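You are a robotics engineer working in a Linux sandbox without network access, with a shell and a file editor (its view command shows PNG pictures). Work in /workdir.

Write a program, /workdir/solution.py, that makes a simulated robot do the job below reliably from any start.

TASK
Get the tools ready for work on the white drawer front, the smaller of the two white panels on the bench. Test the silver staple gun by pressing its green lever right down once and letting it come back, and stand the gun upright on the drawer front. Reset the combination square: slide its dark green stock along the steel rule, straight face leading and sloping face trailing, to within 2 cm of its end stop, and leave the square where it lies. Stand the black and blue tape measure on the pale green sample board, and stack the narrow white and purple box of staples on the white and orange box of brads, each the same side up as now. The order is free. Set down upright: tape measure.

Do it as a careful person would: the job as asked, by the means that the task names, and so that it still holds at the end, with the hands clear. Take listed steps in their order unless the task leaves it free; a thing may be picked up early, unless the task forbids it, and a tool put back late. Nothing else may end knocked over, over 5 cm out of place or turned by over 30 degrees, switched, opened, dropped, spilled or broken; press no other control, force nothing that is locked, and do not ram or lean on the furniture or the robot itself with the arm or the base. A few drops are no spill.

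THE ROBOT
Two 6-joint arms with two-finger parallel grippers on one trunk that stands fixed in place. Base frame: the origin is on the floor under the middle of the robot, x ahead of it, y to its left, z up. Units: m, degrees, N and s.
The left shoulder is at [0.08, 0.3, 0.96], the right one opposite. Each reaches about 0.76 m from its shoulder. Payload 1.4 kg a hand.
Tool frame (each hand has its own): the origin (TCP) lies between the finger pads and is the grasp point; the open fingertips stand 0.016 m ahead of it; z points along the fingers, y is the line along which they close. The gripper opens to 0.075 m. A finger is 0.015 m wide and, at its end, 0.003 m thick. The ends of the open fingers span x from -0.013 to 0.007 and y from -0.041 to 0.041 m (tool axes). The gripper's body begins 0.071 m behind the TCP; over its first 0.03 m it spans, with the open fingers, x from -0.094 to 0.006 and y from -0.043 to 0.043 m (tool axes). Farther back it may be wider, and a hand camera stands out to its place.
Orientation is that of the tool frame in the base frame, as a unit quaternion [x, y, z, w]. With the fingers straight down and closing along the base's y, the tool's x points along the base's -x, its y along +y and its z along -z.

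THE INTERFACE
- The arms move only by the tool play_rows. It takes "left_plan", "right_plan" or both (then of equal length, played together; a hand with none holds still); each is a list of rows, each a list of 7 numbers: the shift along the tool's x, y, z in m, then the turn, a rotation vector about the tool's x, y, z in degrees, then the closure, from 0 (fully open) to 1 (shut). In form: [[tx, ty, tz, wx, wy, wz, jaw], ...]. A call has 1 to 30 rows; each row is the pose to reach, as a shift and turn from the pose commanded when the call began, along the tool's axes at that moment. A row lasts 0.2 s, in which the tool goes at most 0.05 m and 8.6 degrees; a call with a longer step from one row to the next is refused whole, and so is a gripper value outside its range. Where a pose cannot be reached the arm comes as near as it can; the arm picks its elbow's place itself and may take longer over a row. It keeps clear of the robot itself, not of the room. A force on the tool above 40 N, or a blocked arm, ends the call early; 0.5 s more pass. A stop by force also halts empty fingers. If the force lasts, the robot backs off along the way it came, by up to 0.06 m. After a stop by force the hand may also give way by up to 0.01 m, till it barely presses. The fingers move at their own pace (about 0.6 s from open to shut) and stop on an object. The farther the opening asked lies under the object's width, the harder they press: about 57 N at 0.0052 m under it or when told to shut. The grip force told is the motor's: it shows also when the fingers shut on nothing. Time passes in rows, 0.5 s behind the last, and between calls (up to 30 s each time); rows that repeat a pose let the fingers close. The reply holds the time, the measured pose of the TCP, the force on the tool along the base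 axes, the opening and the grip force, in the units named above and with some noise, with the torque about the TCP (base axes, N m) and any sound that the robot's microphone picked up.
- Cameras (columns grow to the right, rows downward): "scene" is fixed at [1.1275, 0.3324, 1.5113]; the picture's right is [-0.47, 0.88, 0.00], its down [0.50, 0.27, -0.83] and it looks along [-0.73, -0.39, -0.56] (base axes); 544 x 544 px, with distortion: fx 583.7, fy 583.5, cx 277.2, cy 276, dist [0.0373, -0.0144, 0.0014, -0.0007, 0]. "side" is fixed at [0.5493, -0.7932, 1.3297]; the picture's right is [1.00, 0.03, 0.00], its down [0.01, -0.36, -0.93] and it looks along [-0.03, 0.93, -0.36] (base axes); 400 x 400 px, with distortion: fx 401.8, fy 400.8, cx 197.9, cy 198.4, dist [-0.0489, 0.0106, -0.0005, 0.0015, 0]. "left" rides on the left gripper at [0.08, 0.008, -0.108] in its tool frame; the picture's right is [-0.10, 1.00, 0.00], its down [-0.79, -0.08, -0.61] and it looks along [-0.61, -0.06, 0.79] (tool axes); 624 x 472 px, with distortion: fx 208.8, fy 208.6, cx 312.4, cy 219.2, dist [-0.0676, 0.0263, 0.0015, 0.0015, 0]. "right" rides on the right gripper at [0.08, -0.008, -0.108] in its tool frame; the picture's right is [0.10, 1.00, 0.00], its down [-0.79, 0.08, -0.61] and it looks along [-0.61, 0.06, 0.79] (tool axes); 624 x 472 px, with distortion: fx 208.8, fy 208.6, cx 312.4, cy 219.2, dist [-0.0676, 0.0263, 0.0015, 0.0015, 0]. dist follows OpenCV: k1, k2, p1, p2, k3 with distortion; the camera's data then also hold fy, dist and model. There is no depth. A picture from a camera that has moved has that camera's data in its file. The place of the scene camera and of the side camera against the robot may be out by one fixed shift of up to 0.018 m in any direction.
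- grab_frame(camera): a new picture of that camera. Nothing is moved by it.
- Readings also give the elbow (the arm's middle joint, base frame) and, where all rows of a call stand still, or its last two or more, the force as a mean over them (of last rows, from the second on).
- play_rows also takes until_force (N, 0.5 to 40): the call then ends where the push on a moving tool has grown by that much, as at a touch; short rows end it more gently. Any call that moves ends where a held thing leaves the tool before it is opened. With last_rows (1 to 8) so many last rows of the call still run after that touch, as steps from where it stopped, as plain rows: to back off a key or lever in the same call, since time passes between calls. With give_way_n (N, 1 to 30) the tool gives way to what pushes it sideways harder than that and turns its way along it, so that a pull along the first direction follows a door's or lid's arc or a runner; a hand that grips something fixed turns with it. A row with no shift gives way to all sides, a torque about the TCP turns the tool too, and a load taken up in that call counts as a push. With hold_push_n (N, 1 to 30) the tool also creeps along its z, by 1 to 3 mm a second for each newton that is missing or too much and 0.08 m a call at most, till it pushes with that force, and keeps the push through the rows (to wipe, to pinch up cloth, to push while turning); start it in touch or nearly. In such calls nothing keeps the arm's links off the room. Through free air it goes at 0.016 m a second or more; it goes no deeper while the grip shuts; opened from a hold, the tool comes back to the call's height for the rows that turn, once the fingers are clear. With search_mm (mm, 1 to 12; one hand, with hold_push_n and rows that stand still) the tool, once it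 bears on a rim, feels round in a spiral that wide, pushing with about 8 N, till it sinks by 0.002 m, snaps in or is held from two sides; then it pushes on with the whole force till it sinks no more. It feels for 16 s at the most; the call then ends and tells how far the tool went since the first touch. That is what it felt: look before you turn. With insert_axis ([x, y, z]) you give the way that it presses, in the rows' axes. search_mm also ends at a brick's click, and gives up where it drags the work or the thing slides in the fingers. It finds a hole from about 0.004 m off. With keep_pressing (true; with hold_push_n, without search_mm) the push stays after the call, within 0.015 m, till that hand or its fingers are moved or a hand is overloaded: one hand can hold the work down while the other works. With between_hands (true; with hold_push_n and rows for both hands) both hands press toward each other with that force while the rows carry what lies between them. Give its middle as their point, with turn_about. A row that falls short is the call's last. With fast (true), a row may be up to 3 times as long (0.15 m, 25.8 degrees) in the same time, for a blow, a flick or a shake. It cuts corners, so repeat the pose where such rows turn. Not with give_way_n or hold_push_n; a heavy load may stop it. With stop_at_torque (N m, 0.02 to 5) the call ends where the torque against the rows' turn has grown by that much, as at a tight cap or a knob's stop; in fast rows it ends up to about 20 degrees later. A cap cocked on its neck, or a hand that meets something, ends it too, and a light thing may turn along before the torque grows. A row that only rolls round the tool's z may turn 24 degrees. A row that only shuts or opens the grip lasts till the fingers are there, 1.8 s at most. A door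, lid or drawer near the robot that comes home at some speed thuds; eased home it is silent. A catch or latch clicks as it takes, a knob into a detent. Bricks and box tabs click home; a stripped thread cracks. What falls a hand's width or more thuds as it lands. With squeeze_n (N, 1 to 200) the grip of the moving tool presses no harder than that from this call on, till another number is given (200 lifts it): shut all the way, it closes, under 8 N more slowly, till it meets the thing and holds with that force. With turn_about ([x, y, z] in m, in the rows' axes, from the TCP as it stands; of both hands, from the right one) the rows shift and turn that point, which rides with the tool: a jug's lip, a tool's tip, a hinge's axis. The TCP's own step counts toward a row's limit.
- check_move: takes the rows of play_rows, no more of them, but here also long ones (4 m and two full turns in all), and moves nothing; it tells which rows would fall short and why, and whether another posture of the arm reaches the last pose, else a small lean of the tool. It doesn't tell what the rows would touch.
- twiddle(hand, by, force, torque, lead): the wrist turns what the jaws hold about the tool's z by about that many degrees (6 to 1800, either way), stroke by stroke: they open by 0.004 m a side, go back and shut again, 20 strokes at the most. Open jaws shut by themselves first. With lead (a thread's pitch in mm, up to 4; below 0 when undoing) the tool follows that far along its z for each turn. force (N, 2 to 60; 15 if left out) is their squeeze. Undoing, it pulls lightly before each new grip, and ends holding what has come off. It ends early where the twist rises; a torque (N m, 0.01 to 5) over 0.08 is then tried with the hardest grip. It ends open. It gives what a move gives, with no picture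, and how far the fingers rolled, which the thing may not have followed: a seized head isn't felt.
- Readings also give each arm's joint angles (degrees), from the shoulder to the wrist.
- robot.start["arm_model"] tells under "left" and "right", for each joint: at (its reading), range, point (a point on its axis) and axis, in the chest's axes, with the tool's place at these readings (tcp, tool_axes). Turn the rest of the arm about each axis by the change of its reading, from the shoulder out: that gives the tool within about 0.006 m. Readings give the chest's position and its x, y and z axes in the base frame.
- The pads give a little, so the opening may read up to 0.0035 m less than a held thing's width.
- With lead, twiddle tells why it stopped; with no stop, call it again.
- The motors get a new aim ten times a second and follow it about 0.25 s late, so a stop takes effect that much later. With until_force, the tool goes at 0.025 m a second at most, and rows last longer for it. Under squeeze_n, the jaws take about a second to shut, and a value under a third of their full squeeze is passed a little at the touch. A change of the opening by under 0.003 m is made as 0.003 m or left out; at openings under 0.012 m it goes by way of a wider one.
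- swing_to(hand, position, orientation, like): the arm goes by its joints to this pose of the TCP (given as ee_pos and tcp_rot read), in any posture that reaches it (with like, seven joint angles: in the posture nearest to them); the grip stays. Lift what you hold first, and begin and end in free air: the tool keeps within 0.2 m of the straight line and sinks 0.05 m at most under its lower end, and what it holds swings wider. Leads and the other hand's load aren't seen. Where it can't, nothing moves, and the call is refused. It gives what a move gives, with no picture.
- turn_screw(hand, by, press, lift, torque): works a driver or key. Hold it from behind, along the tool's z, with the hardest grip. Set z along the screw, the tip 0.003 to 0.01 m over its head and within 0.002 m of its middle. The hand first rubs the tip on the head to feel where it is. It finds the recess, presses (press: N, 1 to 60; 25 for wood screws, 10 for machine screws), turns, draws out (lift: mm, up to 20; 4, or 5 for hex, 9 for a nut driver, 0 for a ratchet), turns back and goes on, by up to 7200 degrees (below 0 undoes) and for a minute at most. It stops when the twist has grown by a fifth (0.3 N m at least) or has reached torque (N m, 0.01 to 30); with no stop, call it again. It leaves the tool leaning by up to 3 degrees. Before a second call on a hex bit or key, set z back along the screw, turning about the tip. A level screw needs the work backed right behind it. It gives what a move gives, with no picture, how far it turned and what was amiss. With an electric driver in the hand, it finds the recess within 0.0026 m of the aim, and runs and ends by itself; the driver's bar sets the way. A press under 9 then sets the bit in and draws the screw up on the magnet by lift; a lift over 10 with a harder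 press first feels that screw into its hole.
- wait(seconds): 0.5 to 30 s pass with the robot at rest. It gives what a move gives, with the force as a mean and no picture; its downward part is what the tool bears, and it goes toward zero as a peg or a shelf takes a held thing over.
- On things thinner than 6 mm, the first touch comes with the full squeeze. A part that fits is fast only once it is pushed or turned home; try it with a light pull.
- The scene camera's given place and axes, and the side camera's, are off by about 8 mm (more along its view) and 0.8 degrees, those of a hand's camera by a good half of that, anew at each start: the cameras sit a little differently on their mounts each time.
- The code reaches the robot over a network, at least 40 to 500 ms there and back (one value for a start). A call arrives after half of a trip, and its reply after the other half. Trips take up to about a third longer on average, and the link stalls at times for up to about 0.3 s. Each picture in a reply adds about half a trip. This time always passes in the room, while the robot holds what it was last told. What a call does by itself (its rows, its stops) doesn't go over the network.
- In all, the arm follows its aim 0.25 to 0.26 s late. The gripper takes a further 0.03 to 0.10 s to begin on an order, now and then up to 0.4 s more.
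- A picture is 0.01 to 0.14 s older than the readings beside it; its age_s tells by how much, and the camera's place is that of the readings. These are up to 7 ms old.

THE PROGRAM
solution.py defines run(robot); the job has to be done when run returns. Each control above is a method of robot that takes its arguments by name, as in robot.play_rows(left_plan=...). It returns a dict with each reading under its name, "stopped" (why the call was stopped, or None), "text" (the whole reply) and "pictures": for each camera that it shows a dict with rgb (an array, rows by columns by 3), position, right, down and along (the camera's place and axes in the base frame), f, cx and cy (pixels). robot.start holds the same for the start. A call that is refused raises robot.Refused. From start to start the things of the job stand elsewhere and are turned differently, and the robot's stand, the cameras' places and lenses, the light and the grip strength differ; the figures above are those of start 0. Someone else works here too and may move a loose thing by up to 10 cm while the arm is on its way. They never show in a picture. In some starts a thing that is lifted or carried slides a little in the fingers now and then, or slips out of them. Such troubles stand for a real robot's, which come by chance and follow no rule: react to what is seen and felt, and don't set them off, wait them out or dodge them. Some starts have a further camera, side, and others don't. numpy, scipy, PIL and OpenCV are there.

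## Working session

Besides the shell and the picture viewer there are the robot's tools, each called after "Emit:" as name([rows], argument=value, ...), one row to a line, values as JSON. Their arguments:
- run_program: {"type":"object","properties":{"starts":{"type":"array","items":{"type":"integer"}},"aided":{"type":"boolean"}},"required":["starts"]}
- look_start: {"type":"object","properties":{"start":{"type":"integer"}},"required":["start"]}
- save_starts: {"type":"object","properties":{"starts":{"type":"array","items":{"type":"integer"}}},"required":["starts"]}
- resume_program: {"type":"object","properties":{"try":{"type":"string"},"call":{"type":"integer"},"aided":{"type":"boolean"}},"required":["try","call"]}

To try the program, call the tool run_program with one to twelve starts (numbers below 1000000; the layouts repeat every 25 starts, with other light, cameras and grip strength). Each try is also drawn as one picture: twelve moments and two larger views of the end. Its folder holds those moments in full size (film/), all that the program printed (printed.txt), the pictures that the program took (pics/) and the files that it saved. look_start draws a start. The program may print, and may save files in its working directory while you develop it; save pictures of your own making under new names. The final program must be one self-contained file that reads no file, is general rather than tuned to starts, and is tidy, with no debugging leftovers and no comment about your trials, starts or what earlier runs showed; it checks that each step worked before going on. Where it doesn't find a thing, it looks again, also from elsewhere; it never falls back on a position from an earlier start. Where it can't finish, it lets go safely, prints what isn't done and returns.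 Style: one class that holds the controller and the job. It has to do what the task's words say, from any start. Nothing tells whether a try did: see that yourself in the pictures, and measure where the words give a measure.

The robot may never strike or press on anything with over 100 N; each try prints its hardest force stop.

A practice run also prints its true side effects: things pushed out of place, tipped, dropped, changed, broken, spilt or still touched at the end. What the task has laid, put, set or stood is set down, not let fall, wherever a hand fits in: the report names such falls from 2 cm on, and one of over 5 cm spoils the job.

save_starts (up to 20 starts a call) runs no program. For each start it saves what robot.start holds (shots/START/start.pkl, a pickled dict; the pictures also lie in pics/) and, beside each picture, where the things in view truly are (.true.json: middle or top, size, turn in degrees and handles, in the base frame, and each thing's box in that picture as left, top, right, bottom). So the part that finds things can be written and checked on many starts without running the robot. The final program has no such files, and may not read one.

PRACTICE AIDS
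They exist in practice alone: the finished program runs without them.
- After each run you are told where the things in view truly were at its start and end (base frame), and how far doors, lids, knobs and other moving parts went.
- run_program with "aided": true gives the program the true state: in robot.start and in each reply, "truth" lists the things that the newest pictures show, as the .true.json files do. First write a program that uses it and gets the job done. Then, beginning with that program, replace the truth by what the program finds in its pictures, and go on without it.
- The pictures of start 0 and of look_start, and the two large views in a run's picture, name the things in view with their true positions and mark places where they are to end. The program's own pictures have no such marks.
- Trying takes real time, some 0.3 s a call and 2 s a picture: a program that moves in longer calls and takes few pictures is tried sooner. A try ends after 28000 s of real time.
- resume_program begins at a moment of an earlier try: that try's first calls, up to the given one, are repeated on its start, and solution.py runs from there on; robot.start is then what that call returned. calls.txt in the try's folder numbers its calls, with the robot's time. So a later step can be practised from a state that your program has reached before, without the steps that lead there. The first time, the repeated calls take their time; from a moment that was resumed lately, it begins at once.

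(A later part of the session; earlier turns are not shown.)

Emit:
run_program(starts=[100,101,102,106,108,110,112,113,114,115,119,120], aided=true)

```text
start 100: the program ran to its end; ended at 419 s after 242 calls; force stops 0; side effects: combi square was pushed out of place; picture: runs/025_start100/film.png
truly, at the start (base frame, m): staple gun lever middle [0.53, -0.125, 0.985], turned to -0.0 degrees (shut 0.0, open 18.0); staple gun middle [0.53, -0.1, 0.942], turned -90.0 degrees; drawer front middle [0.719, 0.062, 0.889], turned -86.0 degrees; tape measure middle [0.43, -0.04, 0.913], turned -90.0 degrees; painted sample board middle [0.53, -0.135, 0.886], turned -90.0 degrees; square stock middle [0.559, 0.141, 0.888], slid to 0.08 (shut 0.0, open 0.18); staple box middle [0.458, 0.066, 0.892], turned -98.0 degrees; brad box middle [0.43, -0.16, 0.895], turned -90.0 degrees; combination square middle [0.52, 0.13, 0.881], turned -90.0 degrees; lamp lead connector middle [0.675, -0.295, 0.884], turned -90.0 degrees; lamp lead middle [0.68, -0.355, 0.883]; lamp lead splice middle [0.68, -0.43, 0.883], turned -90.0 degrees; cross-head screwdriver middle [0.52, -0.695, 0.895], turned -90.0 degrees; lamp lead middle [0.68, -0.505, 0.883]
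truly, at the end (base frame, m): staple gun lever middle [0.714, -0.012, 0.984], turned to -0.0 degrees (shut 0.0, open 18.0); staple gun middle [0.712, 0.013, 0.941], turned -85.0 degrees; drawer front middle [0.719, 0.062, 0.889], turned -86.0 degrees; tape measure middle [0.514, -0.095, 0.925], turned -90.0 degrees; painted sample board middle [0.53, -0.135, 0.886], turned -90.0 degrees; square stock middle [0.565, 0.302, 0.888], slid to 0.0092 (shut 0.0, open 0.18); staple box middle [0.43, -0.16, 0.922], turned -105.0 degrees; brad box middle [0.43, -0.16, 0.895], turned -90.0 degrees; combination square middle [0.522, 0.222, 0.881], turned -93.0 degrees; lamp lead connector middle [0.675, -0.295, 0.884], turned -90.0 degrees; impact driver direction switch middle [0.744, -0.336, 1.122], turned to -24.0 degrees (shut -24.0, open 24.0); lamp lead middle [0.68, -0.355, 0.883]; lamp lead splice middle [0.68, -0.43, 0.883], turned -90.0 degrees
truly, parts that move: staple gun lever turns from 0 (shut) to 18 (open) degrees: -0 at the start, -0 to 18 on the way, -0 at the end; square stock slides from 0 (shut) to 180 (open) mm: 80 at the start, 9.2 to 80 on the way, 9.2 at the end; impact driver direction switch turns from -24 (shut) to 24 (open) degrees: -24 at the start, -24 to -24 on the way, -24 at the end; impact driver trigger slides from 0 (shut) to 8 (open) mm: -0 at the start, -0 to -0 on the way, -0 at the end; impact driver battery left release key turns from 0 (shut) to 8 (open) degrees: -0 at the start, -0 to -0 on the way, -0 at the end; first hinge screw slides from 0 (shut) to 12 (open) mm: 0 at the start, 0 to 0 on the way, 0 at the end; cordless drill battery right release key turns from 0 (shut) to 8 (open) degrees: -0 at the start, -0 to -0 on the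 way, -0 at the end; cordless drill trigger slides from 0 (shut) to 8 (open) mm: -0 at the start, -0 to -0 on the way, -0 at the end
The tools are ready.

start 101: the program ran to its end; ended at 409 s after 244 calls; force stops 0; side effects: none; picture: runs/025_start101/film.png
truly, at the start (base frame, m): staple gun lever middle [0.53, -0.175, 0.985], turned to -0.0 degrees (shut 0.0, open 18.0); staple gun middle [0.53, -0.15, 0.942], turned -90.0 degrees; drawer front middle [0.717, -0.038, 0.889], turned 88.0 degrees; tape measure middle [0.43, -0.09, 0.913], turned -90.0 degrees; painted sample board middle [0.53, -0.185, 0.886], turned -90.0 degrees; square stock middle [0.559, 0.091, 0.888], slid to 0.08 (shut 0.0, open 0.18); staple box middle [0.441, 0.035, 0.892], turned -71.0 degrees; brad box middle [0.43, -0.21, 0.895], turned -90.0 degrees; combination square middle [0.52, 0.08, 0.881], turned -90.0 degrees; lamp lead connector middle [0.675, -0.345, 0.884], turned -90.0 degrees; lamp lead middle [0.68, -0.405, 0.883]; lamp lead splice middle [0.68, -0.48, 0.883], turned -90.0 degrees
truly, at the end (base frame, m): staple gun lever middle [0.705, -0.108, 0.984], turned to -0.0 degrees (shut 0.0, open 18.0); staple gun middle [0.705, -0.083, 0.941], turned -91.0 degrees; drawer front middle [0.717, -0.038, 0.889], turned 88.0 degrees; tape measure middle [0.532, -0.182, 0.925], turned -166.0 degrees; painted sample board middle [0.53, -0.182, 0.886], turned -90.0 degrees; square stock middle [0.559, 0.162, 0.888], slid to 0.0099 (shut 0.0, open 0.18); staple box middle [0.429, -0.211, 0.922], turned -90.0 degrees; brad box middle [0.43, -0.21, 0.895], turned -90.0 degrees; combination square middle [0.52, 0.081, 0.881], turned -90.0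 degrees; lamp lead connector middle [0.675, -0.345, 0.884], turned -90.0 degrees; impact driver direction switch middle [0.744, -0.386, 1.122], turned to -24.0 degrees (shut -24.0, open 24.0); lamp lead middle [0.68, -0.405, 0.883]
truly, parts that move: staple gun lever turns from 0 (shut) to 18 (open) degrees: -0 at the start, -0 to 18 on the way, -0 at the end; square stock slides from 0 (shut) to 180 (open) mm: 80 at the start, 9.9 to 80 on the way, 9.9 at the end; impact driver direction switch turns from -24 (shut) to 24 (open) degrees: -24 at the start, -24 to -24 on the way, -24 at the end; impact driver trigger slides from 0 (shut) to 8 (open) mm: -0 at the start, -0 to -0 on the way, -0 at the end; impact driver battery left release key turns from 0 (shut) to 8 (open) degrees: -0 at the start, -0 to -0 on the way, -0 at the end; fourth hinge screw slides from 0 (shut) to 12 (open) mm: 12 at the start, 12 to 12 on the way, 12 at the end; third hinge screw slides from 0 (shut) to 12 (open) mm: 0 at the start, 0 to 0 on the way, 0 at the end; cordless drill battery right release key turns from 0 (shut) to 8 (open) degrees: -0 at the start, -0 to -0 on the way, -0 at the end
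The tools are ready.

start 102: the program ran to its end; ended at 517 s after 269 calls; force stops 0; side effects: combi square was pushed out of place; picture: runs/025_start102/film.png
truly, at the start (base frame, m): staple gun lever middle [0.53, -0.175, 0.985], turned to -0.0 degrees (shut 0.0, open 18.0); staple gun middle [0.53, -0.15, 0.942], turned -90.0 degrees; drawer front middle [0.7, 0.0, 0.889], turned -90.0 degrees; tape measure middle [0.43, -0.09, 0.913], turned -90.0 degrees; painted sample board middle [0.53, -0.185, 0.886], turned -90.0 degrees; square stock middle [0.559, 0.091, 0.888], slid to 0.08 (shut 0.0, open 0.18); staple box middle [0.448, 0.014, 0.892], turned 119.0 degrees; brad box middle [0.43, -0.21, 0.895], turned -90.0 degrees; combination square middle [0.52, 0.08, 0.881], turned -90.0 degrees; lamp lead connector middle [0.675, -0.345, 0.884], turned -90.0 degrees; lamp lead middle [0.68, -0.405, 0.883]; lamp lead splice middle [0.68, -0.48, 0.883], turned -90.0 degrees
truly, at the end (base frame, m): staple gun lever middle [0.696, -0.098, 0.984], turned to -0.0 degrees (shut 0.0, open 18.0); staple gun middle [0.696, -0.073, 0.941], turned -90.0 degrees; drawer front middle [0.7, 0.0, 0.889], turned -90.0 degrees; tape measure middle [0.514, -0.15, 0.925], turned -90.0 degrees; painted sample board middle [0.53, -0.184, 0.886], turned -90.0 degrees; square stock middle [0.565, 0.249, 0.888], slid to 0.0094 (shut 0.0, open 0.18); staple box middle [0.432, -0.207, 0.922], turned 90.0 degrees; brad box middle [0.429, -0.21, 0.895], turned -90.0 degrees; combination square middle [0.524, 0.169, 0.881], turned -91.0 degrees; lamp lead connector middle [0.675, -0.345, 0.884], turned -90.0 degrees; impact driver direction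 switch middle [0.744, -0.386, 1.122], turned to -24.0 degrees (shut -24.0, open 24.0); lamp lead middle [0.68, -0.405, 0.883]
truly, parts that move: staple gun lever turns from 0 (shut) to 18 (open) degrees: -0 at the start, -0 to 18 on the way, -0 at the end; square stock slides from 0 (shut) to 180 (open) mm: 80 at the start, 9.4 to 80 on the way, 9.4 at the end; impact driver direction switch turns from -24 (shut) to 24 (open) degrees: -24 at the start, -24 to -24 on the way, -24 at the end; impact driver trigger slides from 0 (shut) to 8 (open) mm: -0 at the start, -0 to -0 on the way, -0 at the end; impact driver battery left release key turns from 0 (shut) to 8 (open) degrees: -0 at the start, -0 to -0 on the way, -0 at the end; third hinge screw slides from 0 (shut) to 12 (open) mm: 0 at the start, 0 to 0 on the way, 0 at the end; impact driver chuck turns from 0 (shut) to 360 (open) degrees: 0 at the start, 0 to 0 on the way, 0 at the end; cordless drill battery right release key turns from 0 (shut) to 8 (open) degrees: -0 at the start, -0 to -0 on the way, -0 at the end
Trying to stand the tape on the sample board: the fingers didn't close on the tape.
The tools are ready.

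start 106: the program ran to its end; ended at 694 s after 419 calls; force stops 0; side effects: stapler tipped; combi square was pushed out of place; picture: runs/025_start106/film.png
truly, at the start (base frame, m): staple gun lever middle [0.53, -0.175, 0.985], turned to -0.0 degrees (shut 0.0, open 18.0); staple gun middle [0.53, -0.15, 0.942], turned -90.0 degrees; drawer front middle [0.7, 0.0, 0.889], turned -90.0 degrees; tape measure middle [0.417, -0.084, 0.913], turned -84.0 degrees; painted sample board middle [0.53, -0.185, 0.886], turned -90.0 degrees; square stock middle [0.559, 0.091, 0.888], slid to 0.08 (shut 0.0, open 0.18); staple box middle [0.444, 0.044, 0.892], turned 95.0 degrees; brad box middle [0.43, -0.21, 0.895], turned -90.0 degrees; combination square middle [0.52, 0.08, 0.881], turned -90.0 degrees; lamp lead connector middle [0.675, -0.345, 0.884], turned -90.0 degrees; lamp lead middle [0.68, -0.405, 0.883]; lamp lead splice middle [0.68, -0.48, 0.883], turned -90.0 degrees
truly, at the end (base frame, m): staple gun lever middle [0.802, -0.09, 0.913], turned to -0.0 degrees (shut 0.0, open 18.0); staple gun middle [0.763, -0.058, 0.913], turned -99.0 degrees; drawer front middle [0.7, 0.0, 0.889], turned -90.0 degrees; tape measure middle [0.513, -0.146, 0.925], turned -90.0 degrees; painted sample board middle [0.53, -0.182, 0.886], turned -90.0 degrees; square stock middle [0.565, 0.252, 0.888], slid to 0.0084 (shut 0.0, open 0.18); staple box middle [0.427, -0.211, 0.922], turned 74.0 degrees; brad box middle [0.43, -0.21, 0.895], turned -90.0 degrees; combination square middle [0.524, 0.171, 0.881], turned -91.0 degrees; lamp lead connector middle [0.675, -0.345, 0.884], turned -90.0 degrees; impact driver direction switch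 middle [0.744, -0.386, 1.122], turned to -24.0 degrees (shut -24.0, open 24.0); lamp lead middle [0.68, -0.405, 0.883]
truly, parts that move: staple gun lever turns from 0 (shut) to 18 (open) degrees: -0 at the start, -0 to 18 on the way, -0 at the end; square stock slides from 0 (shut) to 180 (open) mm: 80 at the start, 8.4 to 80 on the way, 8.4 at the end; impact driver direction switch turns from -24 (shut) to 24 (open) degrees: -24 at the start, -24 to -24 on the way, -24 at the end; impact driver trigger slides from 0 (shut) to 8 (open) mm: -0 at the start, -0 to -0 on the way, -0 at the end; impact driver battery left release key turns from 0 (shut) to 8 (open) degrees: -0 at the start, -0 to -0 on the way, -0 at the end; third hinge screw slides from 0 (shut) to 12 (open) mm: 0 at the start, 0 to 0 on the way, 0 at the end; second hinge screw slides from 0 (shut) to 12 (open) mm: 0 at the start, 0 to 0 on the way, 0 at the end; hinge adjusting screw slides from 0 (shut) to 4 (open) mm: 0 at the start, 0 to 0 on the way, 0 at the end
Not done: stand the gun on the drawer front.

start 108: the program ran to its end; ended at 348 s after 207 calls; force stops 0; side effects: none; picture: runs/025_start108/film.png
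truly, at the start (base frame, m): staple gun lever middle [0.53, -0.175, 0.985], turned to -0.0 degrees (shut 0.0, open 18.0); staple gun middle [0.53, -0.15, 0.942], turned -90.0 degrees; drawer front middle [0.7, 0.0, 0.889], turned -90.0 degrees; tape measure middle [0.443, -0.004, 0.913], turned 127.0 degrees; painted sample board middle [0.53, -0.185, 0.886], turned -90.0 degrees; square stock middle [0.559, 0.091, 0.888], slid to 0.08 (shut 0.0, open 0.18); staple box middle [0.454, 0.109, 0.892], turned -132.0 degrees; brad box middle [0.42, -0.218, 0.895], turned 88.0 degrees; combination square middle [0.52, 0.08, 0.881], turned -90.0 degrees; lamp lead connector middle [0.675, -0.345, 0.884], turned -90.0 degrees; lamp lead middle [0.68, -0.405, 0.883]; lamp lead splice middle [0.68, -0.48, 0.883], turned -90.0 degrees
truly, at the end (base frame, m): staple gun lever middle [0.691, -0.074, 0.984], turned to -0.0 degrees (shut 0.0, open 18.0); staple gun middle [0.692, -0.049, 0.941], turned -91.0 degrees; drawer front middle [0.7, 0.0, 0.889], turned -90.0 degrees; tape measure middle [0.531, -0.146, 0.925], turned 134.0 degrees; painted sample board middle [0.53, -0.184, 0.886], turned -90.0 degrees; square stock middle [0.56, 0.164, 0.888], slid to 0.0076 (shut 0.0, open 0.18); staple box middle [0.419, -0.219, 0.922], turned -91.0 degrees; brad box middle [0.42, -0.218, 0.895], turned 88.0 degrees; combination square middle [0.521, 0.082, 0.881], turned -90.0 degrees; lamp lead connector middle [0.675, -0.345, 0.884], turned -90.0 degrees; impact driver direction switch middle [0.744, -0.386, 1.122], turned to -24.0 degrees (shut -24.0, open 24.0); lamp lead middle [0.68, -0.405, 0.883]
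truly, parts that move: staple gun lever turns from 0 (shut) to 18 (open) degrees: -0 at the start, -0 to 18 on the way, -0 at the end; square stock slides from 0 (shut) to 180 (open) mm: 80 at the start, 7.6 to 80 on the way, 7.6 at the end; impact driver direction switch turns from -24 (shut) to 24 (open) degrees: -24 at the start, -24 to -24 on the way, -24 at the end; impact driver trigger slides from 0 (shut) to 8 (open) mm: -0 at the start, -0 to -0 on the way, -0 at the end; impact driver battery left release key turns from 0 (shut) to 8 (open) degrees: -0 at the start, -0 to -0 on the way, -0 at the end; impact driver chuck turns from 0 (shut) to 360 (open) degrees: 0 at the start, 0 to 0 on the way, 0 at the end; cordless drill battery right release key turns from 0 (shut) to 8 (open) degrees: -0 at the start, -0 to -0 on the way, -0 at the end
The tools are ready.

start 110: the program ran to its end; ended at 400 s after 208 calls; force stops 0; side effects: none; picture: runs/025_start110/film.png
truly, at the start (base frame, m): staple gun lever middle [0.53, -0.175, 0.985], turned to -0.0 degrees (shut 0.0, open 18.0); staple gun middle [0.53, -0.15, 0.942], turned -90.0 degrees; drawer front middle [0.7, 0.0, 0.889], turned -90.0 degrees; tape measure middle [0.424, -0.111, 0.913], turned 71.0 degrees; painted sample board middle [0.53, -0.185, 0.886], turned -90.0 degrees; square stock middle [0.559, 0.091, 0.888], slid to 0.08 (shut 0.0, open 0.18); staple box middle [0.438, 0.074, 0.892], turned 86.0 degrees; brad box middle [0.43, -0.21, 0.895], turned -90.0 degrees; combination square middle [0.52, 0.08, 0.881], turned -90.0 degrees; lamp lead connector middle [0.675, -0.345, 0.884], turned -90.0 degrees; lamp lead middle [0.68, -0.405, 0.883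]; lamp lead splice middle [0.68, -0.48, 0.883], turned -90.0 degrees
truly, at the end (base frame, m): staple gun lever middle [0.693, -0.076, 0.984], turned to -0.0 degrees (shut 0.0, open 18.0); staple gun middle [0.693, -0.051, 0.941], turned -90.0 degrees; drawer front middle [0.7, 0.0, 0.889], turned -90.0 degrees; tape measure middle [0.527, -0.185, 0.925], turned 60.0 degrees; painted sample board middle [0.53, -0.184, 0.886], turned -90.0 degrees; square stock middle [0.559, 0.166, 0.888], slid to 0.0056 (shut 0.0, open 0.18); staple box middle [0.429, -0.209, 0.922], turned 90.0 degrees; brad box middle [0.43, -0.21, 0.895], turned -90.0 degrees; combination square middle [0.52, 0.081, 0.881], turned -90.0 degrees; lamp lead connector middle [0.675, -0.345, 0.884], turned -90.0 degrees; impact driver direction switch middle [0.744, -0.386, 1.122], turned to -24.0 degrees (shut -24.0, open 24.0); lamp lead middle [0.68, -0.405, 0.883]
truly, parts that move: staple gun lever turns from 0 (shut) to 18 (open) degrees: -0 at the start, -0 to 17.9 on the way, -0 at the end; square stock slides from 0 (shut) to 180 (open) mm: 80 at the start, 5.6 to 80 on the way, 5.6 at the end; impact driver direction switch turns from -24 (shut) to 24 (open) degrees: -24 at the start, -24 to -24 on the way, -24 at the end; impact driver trigger slides from 0 (shut) to 8 (open) mm: -0 at the start, -0 to -0 on the way, -0 at the end; impact driver battery left release key turns from 0 (shut) to 8 (open) degrees: -0 at the start, -0 to -0 on the way, -0 at the end; third hinge screw slides from 0 (shut) to 12 (open) mm: 0 at the start, 0 to 0 on the way, 0 at the end; cordless drill battery right release key turns from 0 (shut) to 8 (open) degrees: -0 at the start, -0 to -0 on the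 way, -0 at the end
The tools are ready.

start 112: the program ran to its end; ended at 415 s after 217 calls; force stops 0; side effects: none; picture: runs/025_start112/film.png
truly, at the start (base frame, m): staple gun lever middle [0.53, -0.125, 0.985], turned to -0.0 degrees (shut 0.0, open 18.0); staple gun middle [0.53, -0.1, 0.942], turned -90.0 degrees; drawer front middle [0.7, 0.05, 0.889], turned -90.0 degrees; tape measure middle [0.43, -0.04, 0.913], turned -90.0 degrees; painted sample board middle [0.53, -0.135, 0.886], turned -90.0 degrees; square stock middle [0.559, 0.141, 0.888], slid to 0.08 (shut 0.0, open 0.18); staple box middle [0.43, 0.165, 0.892], turned -111.0 degrees; brad box middle [0.43, -0.16, 0.895], turned -90.0 degrees; combination square middle [0.52, 0.13, 0.881], turned -90.0 degrees; lamp lead connector middle [0.675, -0.295, 0.884], turned -90.0 degrees; lamp lead middle [0.68, -0.355, 0.883]; lamp lead splice middle [0.68, -0.43, 0.883], turned -90.0 degrees; cross-head screwdriver middle [0.52, -0.695, 0.895], turned -90.0 degrees; lamp lead middle [0.68, -0.505, 0.883]
truly, at the end (base frame, m): staple gun lever middle [0.691, -0.027, 0.984], turned to -0.0 degrees (shut 0.0, open 18.0); staple gun middle [0.691, -0.002, 0.941], turned -90.0 degrees; drawer front middle [0.7, 0.05, 0.889], turned -90.0 degrees; tape measure middle [0.531, -0.133, 0.925], turned -120.0 degrees; painted sample board middle [0.53, -0.134, 0.886], turned -90.0 degrees; square stock middle [0.559, 0.213, 0.888], slid to 0.0092 (shut 0.0, open 0.18); staple box middle [0.43, -0.166, 0.922], turned -90.0 degrees; brad box middle [0.43, -0.16, 0.895], turned -90.0 degrees; combination square middle [0.52, 0.131, 0.881], turned -90.0 degrees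; lamp lead connector middle [0.675, -0.295, 0.884], turned -90.0 degrees; impact driver direction switch middle [0.744, -0.336, 1.122], turned to -24.0 degrees (shut -24.0, open 24.0); lamp lead middle [0.68, -0.355, 0.883]; lamp lead splice middle [0.68, -0.43, 0.883], turned -90.0 degrees
truly, parts that move: staple gun lever turns from 0 (shut) to 18 (open) degrees: -0 at the start, -0 to 18 on the way, -0 at the end; square stock slides from 0 (shut) to 180 (open) mm: 80 at the start, 9.2 to 80.1 on the way, 9.2 at the end; impact driver direction switch turns from -24 (shut) to 24 (open) degrees: -24 at the start, -24 to -24 on the way, -24 at the end; impact driver trigger slides from 0 (shut) to 8 (open) mm: -0 at the start, -0 to -0 on the way, -0 at the end; impact driver battery left release key turns from 0 (shut) to 8 (open) degrees: -0 at the start, -0 to -0 on the way, -0 at the end; third hinge screw slides from 0 (shut) to 12 (open) mm: 0 at the start, 0 to 0 on the way, 0 at the end; first hinge screw slides from 0 (shut) to 12 (open) mm: 0 at the start, 0 to 0 on the way, 0 at the end; cordless drill battery right release key turns from 0 (shut) to 8 (open) degrees: -0 at the start, -0 to -0 on the way, -0 at the end
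The tools are ready.

start 113: the program ran to its end; ended at 548 s after 325 calls; force stops 0; side effects: bag tape measure tipped; bag tape measure was dropped, not set down; tape measure was let fall 5 cm into its place; picture: runs/025_start113/film.png
truly, at the start (base frame, m): staple gun lever middle [0.53, -0.225, 0.985], turned to -0.0 degrees (shut 0.0, open 18.0); staple gun middle [0.53, -0.2, 0.942], turned -90.0 degrees; drawer front middle [0.714, -0.078, 0.889], turned 90.0 degrees; tape measure middle [0.43, -0.14, 0.913], turned -90.0 degrees; painted sample board middle [0.53, -0.235, 0.886], turned -90.0 degrees; square stock middle [0.559, 0.041, 0.888], slid to 0.08 (shut 0.0, open 0.18); staple box middle [0.451, 0.011, 0.892], turned -174.0 degrees; brad box middle [0.43, -0.26, 0.895], turned -90.0 degrees; combination square middle [0.52, 0.03, 0.881], turned -90.0 degrees; lamp lead connector middle [0.675, -0.395, 0.884], turned -90.0 degrees; lamp lead middle [0.68, -0.455, 0.883]; lamp lead splice middle [0.68, -0.53, 0.883], turned -90.0 degrees
truly, at the end (base frame, m): staple gun lever middle [0.707, -0.154, 0.984], turned to -0.0 degrees (shut 0.0, open 18.0); staple gun middle [0.707, -0.129, 0.941], turned -90.0 degrees; drawer front middle [0.714, -0.078, 0.889], turned 90.0 degrees; tape measure middle [0.411, -0.174, 0.896], turned -101.0 degrees; painted sample board middle [0.53, -0.234, 0.886], turned -90.0 degrees; square stock middle [0.559, 0.115, 0.888], slid to 0.0057 (shut 0.0, open 0.18); staple box middle [0.43, -0.261, 0.923], turned -106.0 degrees; brad box middle [0.43, -0.26, 0.895], turned -90.0 degrees; combination square middle [0.52, 0.031, 0.881], turned -90.0 degrees; lamp lead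 connector middle [0.675, -0.395, 0.884], turned -90.0 degrees; impact driver direction switch middle [0.744, -0.436, 1.122], turned to -24.0 degrees (shut -24.0, open 24.0)
truly, parts that move: staple gun lever turns from 0 (shut) to 18 (open) degrees: -0 at the start, -0 to 18 on the way, -0 at the end; square stock slides from 0 (shut) to 180 (open) mm: 80 at the start, 5.7 to 80 on the way, 5.7 at the end; impact driver direction switch turns from -24 (shut) to 24 (open) degrees: -24 at the start, -24 to -24 on the way, -24 at the end; impact driver trigger slides from 0 (shut) to 8 (open) mm: -0 at the start, -0 to -0 on the way, -0 at the end; impact driver battery left release key turns from 0 (shut) to 8 (open) degrees: -0 at the start, -0 to -0 on the way, -0 at the end; fourth hinge screw slides from 0 (shut) to 12 (open) mm: 12 at the start, 12 to 12 on the way, 12 at the end; third hinge screw slides from 0 (shut) to 12 (open) mm: 0 at the start, 0 to 0 on the way, 0 at the end; cordless drill trigger slides from 0 (shut) to 8 (open) mm: -0 at the start, -0 to -0 on the way, -0 at the end
Trying to stand the tape on the sample board: stopped in row 5 (right hand): the held thing left the tool; the commanded pose is now the measured one.
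Trying to stand the tape on the sample board: there is no way to move the tape.
Trying to stand the tape on the sample board: there is no way to move the tape.
Trying to stand the tape on the sample board: there is no way to move the tape.
Trying to stand the tape on the sample board: there is no way to move the tape.
Not done: stand the tape on the sample board.

start 114: the program ran to its end; ended at 435 s after 252 calls; force stops 0; side effects: combi square was pushed out of place; picture: runs/025_start114/film.png
truly, at the start (base frame, m): staple gun lever middle [0.53, -0.175, 0.985], turned to -0.0 degrees (shut 0.0, open 18.0); staple gun middle [0.53, -0.15, 0.942], turned -90.0 degrees; drawer front middle [0.717, -0.008, 0.889], turned -83.0 degrees; tape measure middle [0.423, -0.11, 0.913], turned 85.0 degrees; painted sample board middle [0.53, -0.185, 0.886], turned -90.0 degrees; square stock middle [0.559, 0.091, 0.888], slid to 0.08 (shut 0.0, open 0.18); staple box middle [0.442, 0.096, 0.892], turned -68.0 degrees; brad box middle [0.43, -0.21, 0.895], turned -90.0 degrees; combination square middle [0.52, 0.08, 0.881], turned -90.0 degrees; lamp lead connector middle [0.675, -0.345, 0.884], turned -90.0 degrees; lamp lead middle [0.68, -0.405, 0.883]; lamp lead splice middle [0.68, -0.48, 0.883], turned -90.0 degrees
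truly, at the end (base frame, m): staple gun lever middle [0.715, -0.085, 0.984], turned to -0.0 degrees (shut 0.0, open 18.0); staple gun middle [0.712, -0.06, 0.941], turned -83.0 degrees; drawer front middle [0.717, -0.008, 0.889], turned -84.0 degrees; tape measure middle [0.531, -0.149, 0.925], turned 91.0 degrees; painted sample board middle [0.53, -0.184, 0.886], turned -90.0 degrees; square stock middle [0.556, 0.25, 0.888], slid to 0.0057 (shut 0.0, open 0.18); staple box middle [0.428, -0.213, 0.922], turned -60.0 degrees; brad box middle [0.43, -0.21, 0.895], turned -90.0 degrees; combination square middle [0.517, 0.165, 0.881], turned -90.0 degrees; lamp lead connector middle [0.675, -0.345, 0.884], turned -90.0 degrees; impact driver direction switch middle [0.744, -0.386, 1.122], turned to -24.0 degrees (shut -24.0, open 24.0); lamp lead middle [0.68, -0.405, 0.883]
truly, parts that move: staple gun lever turns from 0 (shut) to 18 (open) degrees: -0 at the start, -0 to 18 on the way, -0 at the end; square stock slides from 0 (shut) to 180 (open) mm: 80 at the start, 5.7 to 80 on the way, 5.7 at the end; impact driver direction switch turns from -24 (shut) to 24 (open) degrees: -24 at the start, -24 to -24 on the way, -24 at the end; impact driver trigger slides from 0 (shut) to 8 (open) mm: -0 at the start, -0 to -0 on the way, -0 at the end; impact driver battery left release key turns from 0 (shut) to 8 (open) degrees: -0 at the start, -0 to -0 on the way, -0 at the end; fourth hinge screw slides from 0 (shut) to 12 (open) mm: 12 at the start, 12 to 12 on the way, 12 at the end; third hinge screw slides from 0 (shut) to 12 (open) mm: 0 at the start, 0 to 0 on the way, 0 at the end; cordless drill battery right release key turns from 0 (shut) to 8 (open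) degrees: -0 at the start, -0 to -0 on the way, -0 at the end
The tools are ready.

start 115: the program ran to its end; ended at 486 s after 253 calls; force stops 0; side effects: combi square was pushed out of place; picture: runs/025_start115/film.png
truly, at the start (base frame, m): staple gun lever middle [0.53, -0.225, 0.985], turned to -0.0 degrees (shut 0.0, open 18.0); staple gun middle [0.53, -0.2, 0.942], turned -90.0 degrees; drawer front middle [0.695, -0.13, 0.889], turned 89.0 degrees; tape measure middle [0.43, -0.14, 0.913], turned -90.0 degrees; painted sample board middle [0.53, -0.235, 0.886], turned -90.0 degrees; square stock middle [0.559, 0.041, 0.888], slid to 0.08 (shut 0.0, open 0.18); staple box middle [0.446, 0.056, 0.892], turned 169.0 degrees; brad box middle [0.43, -0.26, 0.895], turned -90.0 degrees; combination square middle [0.52, 0.03, 0.881], turned -90.0 degrees; lamp lead connector middle [0.675, -0.395, 0.884], turned -90.0 degrees; lamp lead middle [0.68, -0.455, 0.883]; lamp lead splice middle [0.68, -0.53, 0.883], turned -90.0 degrees
truly, at the end (base frame, m): staple gun lever middle [0.686, -0.202, 0.984], turned to -0.0 degrees (shut 0.0, open 18.0); staple gun middle [0.686, -0.177, 0.941], turned -90.0 degrees; drawer front middle [0.695, -0.13, 0.889], turned 89.0 degrees; tape measure middle [0.529, -0.199, 0.925], turned -91.0 degrees; painted sample board middle [0.53, -0.235, 0.886], turned -90.0 degrees; square stock middle [0.566, 0.198, 0.888], slid to 0.0125 (shut 0.0, open 0.18); staple box middle [0.433, -0.264, 0.922], turned 89.0 degrees; brad box middle [0.43, -0.26, 0.895], turned -90.0 degrees; combination square middle [0.524, 0.122, 0.881], turned -92.0 degrees; lamp lead connector middle [0.675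, -0.395, 0.884], turned -90.0 degrees; impact driver direction switch middle [0.744, -0.436, 1.122], turned to -24.0 degrees (shut -24.0, open 24.0)
truly, parts that move: staple gun lever turns from 0 (shut) to 18 (open) degrees: -0 at the start, -0 to 18 on the way, -0 at the end; square stock slides from 0 (shut) to 180 (open) mm: 80 at the start, 12.5 to 80 on the way, 12.5 at the end; impact driver direction switch turns from -24 (shut) to 24 (open) degrees: -24 at the start, -24 to -24 on the way, -24 at the end; impact driver trigger slides from 0 (shut) to 8 (open) mm: -0 at the start, -0 to -0 on the way, -0 at the end; impact driver battery left release key turns from 0 (shut) to 8 (open) degrees: -0 at the start, -0 to -0 on the way, -0 at the end; fourth hinge screw slides from 0 (shut) to 12 (open) mm: 12 at the start, 12 to 12 on the way, 12 at the end; third hinge screw slides from 0 (shut) to 12 (open) mm: 0 at the start, 0 to 0 on the way, 0 at the end; cordless drill battery right release key turns from 0 (shut) to 8 (open) degrees: -0 at the start, -0 to -0 on the way, -0 at the end
The tools are ready.

start 119: the program ran to its end; ended at 329 s after 202 calls; force stops 0; side effects: none; picture: runs/025_start119/film.png
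truly, at the start (base frame, m): staple gun lever middle [0.58, -0.225, 0.985], turned to -0.0 degrees (shut 0.0, open 18.0); staple gun middle [0.58, -0.2, 0.942], turned -90.0 degrees; drawer front middle [0.75, -0.05, 0.889], turned -90.0 degrees; tape measure middle [0.478, -0.085, 0.913], turned -9.0 degrees; painted sample board middle [0.58, -0.235, 0.886], turned -90.0 degrees; square stock middle [0.609, 0.041, 0.888], slid to 0.08 (shut 0.0, open 0.18); staple box middle [0.504, 0.028, 0.892], turned 79.0 degrees; brad box middle [0.48, -0.26, 0.895], turned -90.0 degrees; combination square middle [0.57, 0.03, 0.881], turned -90.0 degrees; lamp lead connector middle [0.725, -0.395, 0.884], turned -90.0 degrees; lamp lead middle [0.73, -0.455, 0.883]; lamp lead splice middle [0.73, -0.53, 0.883], turned -90.0 degrees
truly, at the end (base frame, m): staple gun lever middle [0.739, -0.122, 0.984], turned to -0.0 degrees (shut 0.0, open 18.0); staple gun middle [0.739, -0.097, 0.941], turned -89.0 degrees; drawer front middle [0.75, -0.05, 0.889], turned -90.0 degrees; tape measure middle [0.578, -0.233, 0.925], turned 0.0 degrees; painted sample board middle [0.58, -0.234, 0.886], turned -90.0 degrees; square stock middle [0.609, 0.122, 0.888], slid to 0.0 (shut 0.0, open 0.18); staple box middle [0.478, -0.259, 0.922], turned 90.0 degrees; brad box middle [0.479, -0.26, 0.895], turned -90.0 degrees; combination square middle [0.57, 0.031, 0.881], turned -90.0 degrees
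truly, parts that move: staple gun lever turns from 0 (shut) to 18 (open) degrees: -0 at the start, -0 to 18 on the way, -0 at the end; square stock slides from 0 (shut) to 180 (open) mm: 80 at the start, -0 to 80.1 on the way, 0 at the end; impact driver direction switch turns from -24 (shut) to 24 (open) degrees: -24 at the start, -24 to -24 on the way, -24 at the end; impact driver trigger slides from 0 (shut) to 8 (open) mm: -0 at the start, -0 to -0 on the way, -0 at the end; impact driver battery left release key turns from 0 (shut) to 8 (open) degrees: -0 at the start, -0 to -0 on the way, -0 at the end; fourth hinge screw slides from 0 (shut) to 12 (open) mm: 12 at the start, 12 to 12 on the way, 12 at the end; third hinge screw slides from 0 (shut) to 12 (open) mm: 0 at the start, 0 to 0 on the way, 0 at the end; cordless drill battery right release key turns from 0 (shut) to 8 (open) degrees: -0 at the start, -0 to -0 on the way, -0 at the end
The tools are ready.

start 120: the program ran to its end; ended at 353 s after 204 calls; force stops 0; side effects: none; picture: runs/025_start120/film.png
truly, at the start (base frame, m): staple gun lever middle [0.58, -0.175, 0.985], turned to -0.0 degrees (shut 0.0, open 18.0); staple gun middle [0.58, -0.15, 0.942], turned -90.0 degrees; drawer front middle [0.75, 0.0, 0.889], turned -90.0 degrees; tape measure middle [0.486, -0.027, 0.913], turned -168.0 degrees; painted sample board middle [0.58, -0.185, 0.886], turned -90.0 degrees; square stock middle [0.609, 0.091, 0.888], slid to 0.08 (shut 0.0, open 0.18); staple box middle [0.489, 0.05, 0.892], turned 22.0 degrees; brad box middle [0.48, -0.21, 0.895], turned -90.0 degrees; combination square middle [0.57, 0.08, 0.881], turned -90.0 degrees; lamp lead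 connector middle [0.725, -0.345, 0.884], turned -90.0 degrees; lamp lead middle [0.73, -0.405, 0.883]; lamp lead splice middle [0.73, -0.48, 0.883], turned -90.0 degrees; lamp lead middle [0.73, -0.555, 0.883]; cross-head screwdriver middle [0.57, -0.745, 0.895], turned -90.0 degrees; impact driver battery middle [0.83, -0.38, 0.905], turned 10.0 degrees
truly, at the end (base frame, m): staple gun lever middle [0.743, -0.077, 0.984], turned to -0.0 degrees (shut 0.0, open 18.0); staple gun middle [0.743, -0.052, 0.941], turned -90.0 degrees; drawer front middle [0.75, 0.0, 0.889], turned -90.0 degrees; tape measure middle [0.577, -0.186, 0.925], turned -165.0 degrees; painted sample board middle [0.58, -0.184, 0.886], turned -90.0 degrees; square stock middle [0.611, 0.164, 0.888], slid to 0.0066 (shut 0.0, open 0.18); staple box middle [0.479, -0.21, 0.922], turned 90.0 degrees; brad box middle [0.48, -0.21, 0.895], turned -90.0 degrees; combination square middle [0.571, 0.081, 0.881], turned -90.0 degrees
truly, parts that move: staple gun lever turns from 0 (shut) to 18 (open) degrees: -0 at the start, -0 to 18 on the way, -0 at the end; square stock slides from 0 (shut) to 180 (open) mm: 80 at the start, 6.6 to 80 on the way, 6.6 at the end; impact driver direction switch turns from -24 (shut) to 24 (open) degrees: -24 at the start, -24 to -24 on the way, -24 at the end; impact driver trigger slides from 0 (shut) to 8 (open) mm: -0 at the start, -0 to -0 on the way, -0 at the end; impact driver battery left release key turns from 0 (shut) to 8 (open) degrees: -0 at the start, -0 to -0 on the way, -0 at the end; third hinge screw slides from 0 (shut) to 12 (open) mm: 0 at the start, 0 to 0 on the way, 0 at the end; cordless drill battery right release key turns from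 0 (shut) to 8 (open) degrees: -0 at the start, -0 to -0 on the way, -0 at the end
The tools are ready.
```

```bash
cd /workdir; for s in 100 115 101; do echo == $s; awk '/reset_square/{f=1} f' runs/025_start$s/notes.txt | grep -v "look#\|survey\|search" | cut -c1-170; done
```

```text
== 100
 274.5 reset_square
 289.2   move r z 23.0 F [ -0.  -0. -11.] err [ 0.7 -3.9  4.6] defl [ 0.3 -4.1 -3.2 -2.4  1.6  0.8] Fz 11.2 w 0.0 [0.559, 0.141, 0.888] 0.08 t [0.52, 0.13, 0.881]
 303.3   move l z 27.5 F [-0.  -0.  -4.5] err [-1.7 -1.1 -1.3] defl [-0.2 -0.8 -0.8  0.2  0.8 -0. ] Fz 0.3 w 0.0749 [0.559, 0.141, 0.888] 0.08 t [0.52, 0.13, 0.881]
 305.1 JUMP combination square [ 2. 10.  0.] yaw -1.0 tilt 0 R [0.522, -0.01, 0.903] L [0.509, 0.148, 0.908]
 305.1   move l z 28.3 F [ 0.   4.5 -4.5] err [-0.7  8.2 -0.5] defl [-1.  -1.  -0.7 -2.1 -2.3 -0.7] Fz 1.9 w 0.0749 [0.561, 0.15, 0.888] 0.08 t [0.522, 0.14, 0.881]
 307.3 JUMP combination square [ 0. 29.  0.] yaw -1.0 tilt 0 R [0.522, -0.011, 0.903] L [0.508, 0.176, 0.909]
 307.3   move l z 29.2 F [ 0.1  5.5 -4.5] err [-1.1 14.3  0.4] defl [-1.  -0.7 -1.4 -1.6 -2.  -0.7] Fz 5.3 w 0.0749 [0.561, 0.179, 0.888] 0.0799 t [0.522, 0.169, 0.881]
 309.4 JUMP combination square [ 0. 31.  0.] yaw 0.0 tilt 0 R [0.522, -0.011, 0.903] L [0.508, 0.206, 0.909]
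 309.4   move l z 29.5 F [ 0.1  5.5 -4.5] err [-1.7 14.7  0.7] defl [-1.2 -0.4 -1.8 -0.9 -1.3 -0.9] Fz 4.8 w 0.0749 [0.561, 0.209, 0.888] 0.0799 t [0.522, 0.2, 0.881]
 311.2 JUMP combination square [ 0. 22.  0.] yaw -1.0 tilt 0 R [0.522, -0.011, 0.903] L [0.508, 0.228, 0.908]
 311.2   move l z 29.6 F [ 0.1  5.5 -4.5] err [-1.5 14.5  0.8] defl [-1.1 -0.5 -1.6 -1.  -1.6 -0.6] Fz 3.5 w 0.0749 [0.562, 0.231, 0.888] 0.0798 t [0.522, 0.222, 0.881]
 313.0   move l z 29.2 F [0. 0. 0.] err [-0.3  2.6  0.5] defl [-0.1  0.9 -0.4  0.8  0.6 -0. ] Fz 0.3 w 0.0749 [0.562, 0.231, 0.888] 0.0798 t [0.522, 0.222, 0.881]
 320.4   move r z 26.5 F [0. 0. 0.] err [ 0.8 -2.3  8. ] defl [ 0.1 -0.4 -0.4  0.7 -0.5 -0.1] Fz 0.5 w 0.0 [0.562, 0.231, 0.888] 0.0798 t [0.522, 0.222, 0.881]
 344.7 reset_square
 364.3   move r z 15.8 F [ -0.  -0. -11.] err [-5.3 -4.6 -2.7] defl [-0.1 -4.1 -3.  -4.5  1.3  0.7] Fz 9.8 w 0.0 [0.562, 0.231, 0.888] 0.0798 t [0.522, 0.222, 0.881]
 378.0   move l z 28.0 F [-0.  -0.  -4.5] err [-0.6 -1.1 -1.4] defl [ 0.  -1.  -0.2 -0.1  0.8  0.2] Fz 4.5 w 0.0749 [0.562, 0.231, 0.888] 0.0799 t [0.522, 0.222, 0.881]
 379.6   move l z 28.6 F [ 0.2  4.5 -4.5] err [-0.   1.6 -0.8] defl [-1.4 -0.6 -1.  -0.8 -2.5 -1.1] Fz 4.7 w 0.0749 [0.562, 0.232, 0.888] 0.0784 t [0.522, 0.222, 0.881]
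 381.4   move l z 28.1 F [ 0.3  5.5 -4.5] err [ 0.8  2.4 -1.3] defl [-1.2 -0.6 -1.2 -0.9 -4.7 -1.2] Fz 3.5 w 0.0749 [0.563, 0.254, 0.888] 0.0565 t [0.522, 0.222, 0.881]
 383.3   move l z 28.3 F [ 0.3  5.5 -4.5] err [-0.  -1.1 -1.1] defl [-1.8 -0.6 -1.1 -0.4 -4.3 -1.3] Fz 3.7 w 0.0749 [0.564, 0.28, 0.888] 0.031 t [0.522, 0.222, 0.881]
 385.1   move l z 27.5 F [ 0.3  5.5 -4.5] err [-0.2 -0.9 -1.9] defl [-1.4 -0.7 -0.7 -0.5 -5.3 -1.2] Fz 5.0 w 0.0749 [0.565, 0.302, 0.888] 0.0092 t [0.522, 0.222, 0.881]
 386.9   move l z 30.9 F [0. 0. 0.] err [ 0.4 -1.3  1.5] defl [ 0.3 -0.   0.7 -0.5 -0.6  0.1] Fz -2.6 w 0.0749 [0.565, 0.302, 0.888] 0.0092 t [0.522, 0.222, 0.881]
 394.8   move r z 20.8 F [0. 0. 0.] err [-0.3 -0.3  2.2] defl [-0.2  0.4 -0.5  0.5  0.4  0. ] Fz -1.1 w 0.0 [0.565, 0.302, 0.888] 0.0092 t [0.522, 0.222, 0.881]
== 115
 312.9 reset_square
 328.4   move r z 18.1 F [ -0.  -0. -11.] err [-0.1 -6.2 -0.1] defl [ 0.3 -4.  -1.8 -1.   1.7  0.6] Fz 12.5 w 0.0 [0.559, 0.041, 0.888] 0.08 t [0.52, 0.03, 0.881]
 345.5   move l z 26.7 F [-0.  -0.  -4.5] err [-2.4 -0.4 -0.3] defl [-0.1 -0.9 -1.5  0.2  1.4  0.1] Fz 6.0 w 0.0749 [0.559, 0.041, 0.888] 0.08 t [0.52, 0.03, 0.881]
 348.1   move l z 26.7 F [-0.1  4.5 -4.5] err [-1.   4.  -0.4] defl [-1.3 -0.9 -1.9 -3.2 -1.7 -1. ] Fz 4.4 w 0.0749 [0.561, 0.046, 0.888] 0.08 t [0.522, 0.036, 0.881]
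 350.8 JUMP combination square [ 0. 30.  0.] yaw 0.0 tilt 0 R [0.522, -0.116, 0.902] L [0.502, 0.066, 0.909]
 350.8   move l z 27.5 F [-0.1  5.5 -4.5] err [-1.5 11.5  0.5] defl [-1.1 -1.  -1.9 -3.1 -1.8 -1.2] Fz 4.4 w 0.0749 [0.561, 0.076, 0.888] 0.0799 t [0.522, 0.066, 0.881]
 353.8 JUMP combination square [ 1. 30.  0.] yaw -1.0 tilt 0 R [0.522, -0.116, 0.902] L [0.502, 0.097, 0.909]
 353.8   move l z 28.1 F [-0.1  5.5 -4.5] err [-0.8 12.2  1. ] defl [-1.2 -1.  -1.9 -3.2 -1.2 -1. ] Fz 5.2 w 0.0749 [0.562, 0.106, 0.888] 0.0798 t [0.523, 0.096, 0.881]
 355.9 JUMP combination square [ 1. 24.  0.] yaw 0.0 tilt 0 R [0.522, -0.116, 0.902] L [0.503, 0.121, 0.91]
 355.9   move l z 28.5 F [-0.1  5.5 -4.5] err [ 0.  13.8  1.5] defl [-1.2 -0.7 -2.2 -2.8 -0.8 -0.9] Fz 5.7 w 0.0749 [0.563, 0.13, 0.888] 0.0798 t [0.524, 0.12, 0.881]
 357.9   move l z 29.1 F [0. 0. 0.] err [0.9 2.2 2. ] defl [-0.2  0.8 -0.9  0.7  1.2 -0. ] Fz -0.6 w 0.0749 [0.563, 0.13, 0.888] 0.0797 t [0.524, 0.12, 0.881]
 366.1   move r z 21.7 F [0. 0. 0.] err [-0.2 -2.   3.4] defl [ 0.  -0.4  0.4 -0.1 -0.3 -0.1] Fz 1.6 w 0.0 [0.563, 0.13, 0.888] 0.0797 t [0.524, 0.12, 0.881]
 392.9 reset_square
 415.7   move r z 15.0 F [ -0.  -0. -11.] err [-4.  -4.3 -3.2] defl [-0.1 -3.9 -1.5 -2.   3.4  0.9] Fz 9.3 w 0.0 [0.563, 0.13, 0.888] 0.0798 t [0.524, 0.12, 0.881]
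 438.9   move l z 28.7 F [-0.  -0.  -4.5] err [-2.2 -0.9 -0.3] defl [-0.1 -0.7 -1.6  1.   0.7  0.3] Fz 4.8 w 0.0749 [0.563, 0.13, 0.888] 0.0798 t [0.524, 0.12, 0.881]
 441.1   move l z 28.8 F [ 0.2  4.5 -4.5] err [-1.3  0.1 -0.2] defl [-1.6 -0.9 -1.5 -1.9 -2.9 -0.9] Fz 6.1 w 0.0749 [0.563, 0.13, 0.888] 0.0798 t [0.524, 0.12, 0.881]
 443.4   move l z 27.8 F [ 0.2  5.5 -4.5] err [ 0.1 -1.  -1.1] defl [-1.5 -0.9 -1.7 -2.6 -5.1 -1.5] Fz 4.9 w 0.0749 [0.564, 0.15, 0.888] 0.0601 t [0.524, 0.121, 0.881]
 445.8   move l z 27.5 F [ 0.2  5.5 -4.5] err [ 1.5 -5.7 -1.5] defl [-1.7 -0.6 -2.  -2.6 -5.8 -1.4] Fz 5.2 w 0.0749 [0.565, 0.174, 0.888] 0.0365 t [0.524, 0.121, 0.881]
 447.7   move l z 27.5 F [ 0.2  5.5 -4.5] err [ 2.4 -3.4 -1.4] defl [-1.5 -0.6 -2.  -2.4 -5.7 -1.3] Fz 5.1 w 0.0749 [0.566, 0.198, 0.888] 0.0126 t [0.524, 0.122, 0.881]
 449.1   move l z 27.5 F [ 0.2  7.  -4.5] err [ 2.  -2.4 -1.4] defl [-1.9 -0.7 -1.8 -3.  -7.  -1.6] Fz 4.9 w 0.0749 [0.566, 0.198, 0.888] 0.0125 t [0.524, 0.122, 0.881]
 451.2   move l z 29.4 F [0. 0. 0.] err [ 1.3 -1.9  0.5] defl [ 0.2 -0.4 -0.1 -0.2 -0.9  0.1] Fz -0.4 w 0.0749 [0.566, 0.198, 0.888] 0.0125 t [0.524, 0.122, 0.881]
 459.3   move r z 18.9 F [0. 0. 0.] err [-0.4 -0.   0.8] defl [ 0.1  0.3 -0.   0.1 -0.1 -0.1] Fz -1.2 w 0.0 [0.566, 0.198, 0.888] 0.0125 t [0.524, 0.122, 0.881]
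== 101
 338.6 reset_square
 357.2   move r z 15.5 F [ -0.  -0. -11.] err [-4.5 -4.8 -2.8] defl [-0.1 -3.2 -2.7 -0.1  3.2  0.8] Fz 8.6 w 0.0 [0.559, 0.091, 0.888] 0.08 t [0.52, 0.08, 0.881]
 365.1   move l z 27.8 F [-0.  -0.  -4.5] err [-2.4 -0.7 -0.6] defl [-0.  -1.  -1.   0.3  1.1  0.3] Fz 5.8 w 0.0747 [0.559, 0.091, 0.888] 0.08 t [0.52, 0.08, 0.881]
 367.3   move l z 27.5 F [-0.   4.5 -4.5] err [-2.4  0.7 -0.8] defl [-1.6 -1.1 -1.3 -2.9 -2.3 -1.1] Fz 2.4 w 0.0751 [0.559, 0.091, 0.888] 0.08 t [0.52, 0.08, 0.881]
 369.9   move l z 27.0 F [-0.1  5.5 -4.5] err [-1.7  0.2 -1.4] defl [-1.6 -1.  -1.5 -3.7 -4.1 -1.2] Fz 3.7 w 0.0751 [0.559, 0.112, 0.888] 0.0589 t [0.52, 0.081, 0.881]
 372.6   move l z 26.6 F [-0.1  5.5 -4.5] err [-1.3 -5.5 -1.7] defl [-2.  -0.8 -1.9 -3.6 -4.6 -1.6] Fz 4.3 w 0.0751 [0.559, 0.136, 0.888] 0.0352 t [0.52, 0.081, 0.881]
 374.6   move l z 26.9 F [-0.1  5.5 -4.5] err [-1.1 -4.2 -1.5] defl [-1.8 -1.  -1.6 -3.6 -4.9 -1.4] Fz 4.8 w 0.0751 [0.559, 0.161, 0.888] 0.0111 t [0.52, 0.081, 0.881]
 375.8   move l z 26.4 F [-0.1  7.  -4.5] err [-1.9 -2.3 -1.9] defl [-2.2 -1.2 -1.3 -4.5 -6.  -1.7] Fz 1.6 w 0.0751 [0.559, 0.162, 0.888] 0.0102 t [0.52, 0.081, 0.881]
 377.8   move l z 28.6 F [0. 0. 0.] err [-0.9 -2.   0.3] defl [ 0.1 -1.   0.8 -0.6 -1.   0.3] Fz -0.7 w 0.0751 [0.559, 0.162, 0.888] 0.0099 t [0.52, 0.081, 0.881]
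 385.4   move r z 19.0 F [0. 0. 0.] err [ 0.1 -0.8  0.7] defl [-0.1  0.6 -0.6  0.5  0.  -0.2] Fz -2.0 w 0.0 [0.559, 0.162, 0.888] 0.0099 t [0.52, 0.081, 0.881]
```

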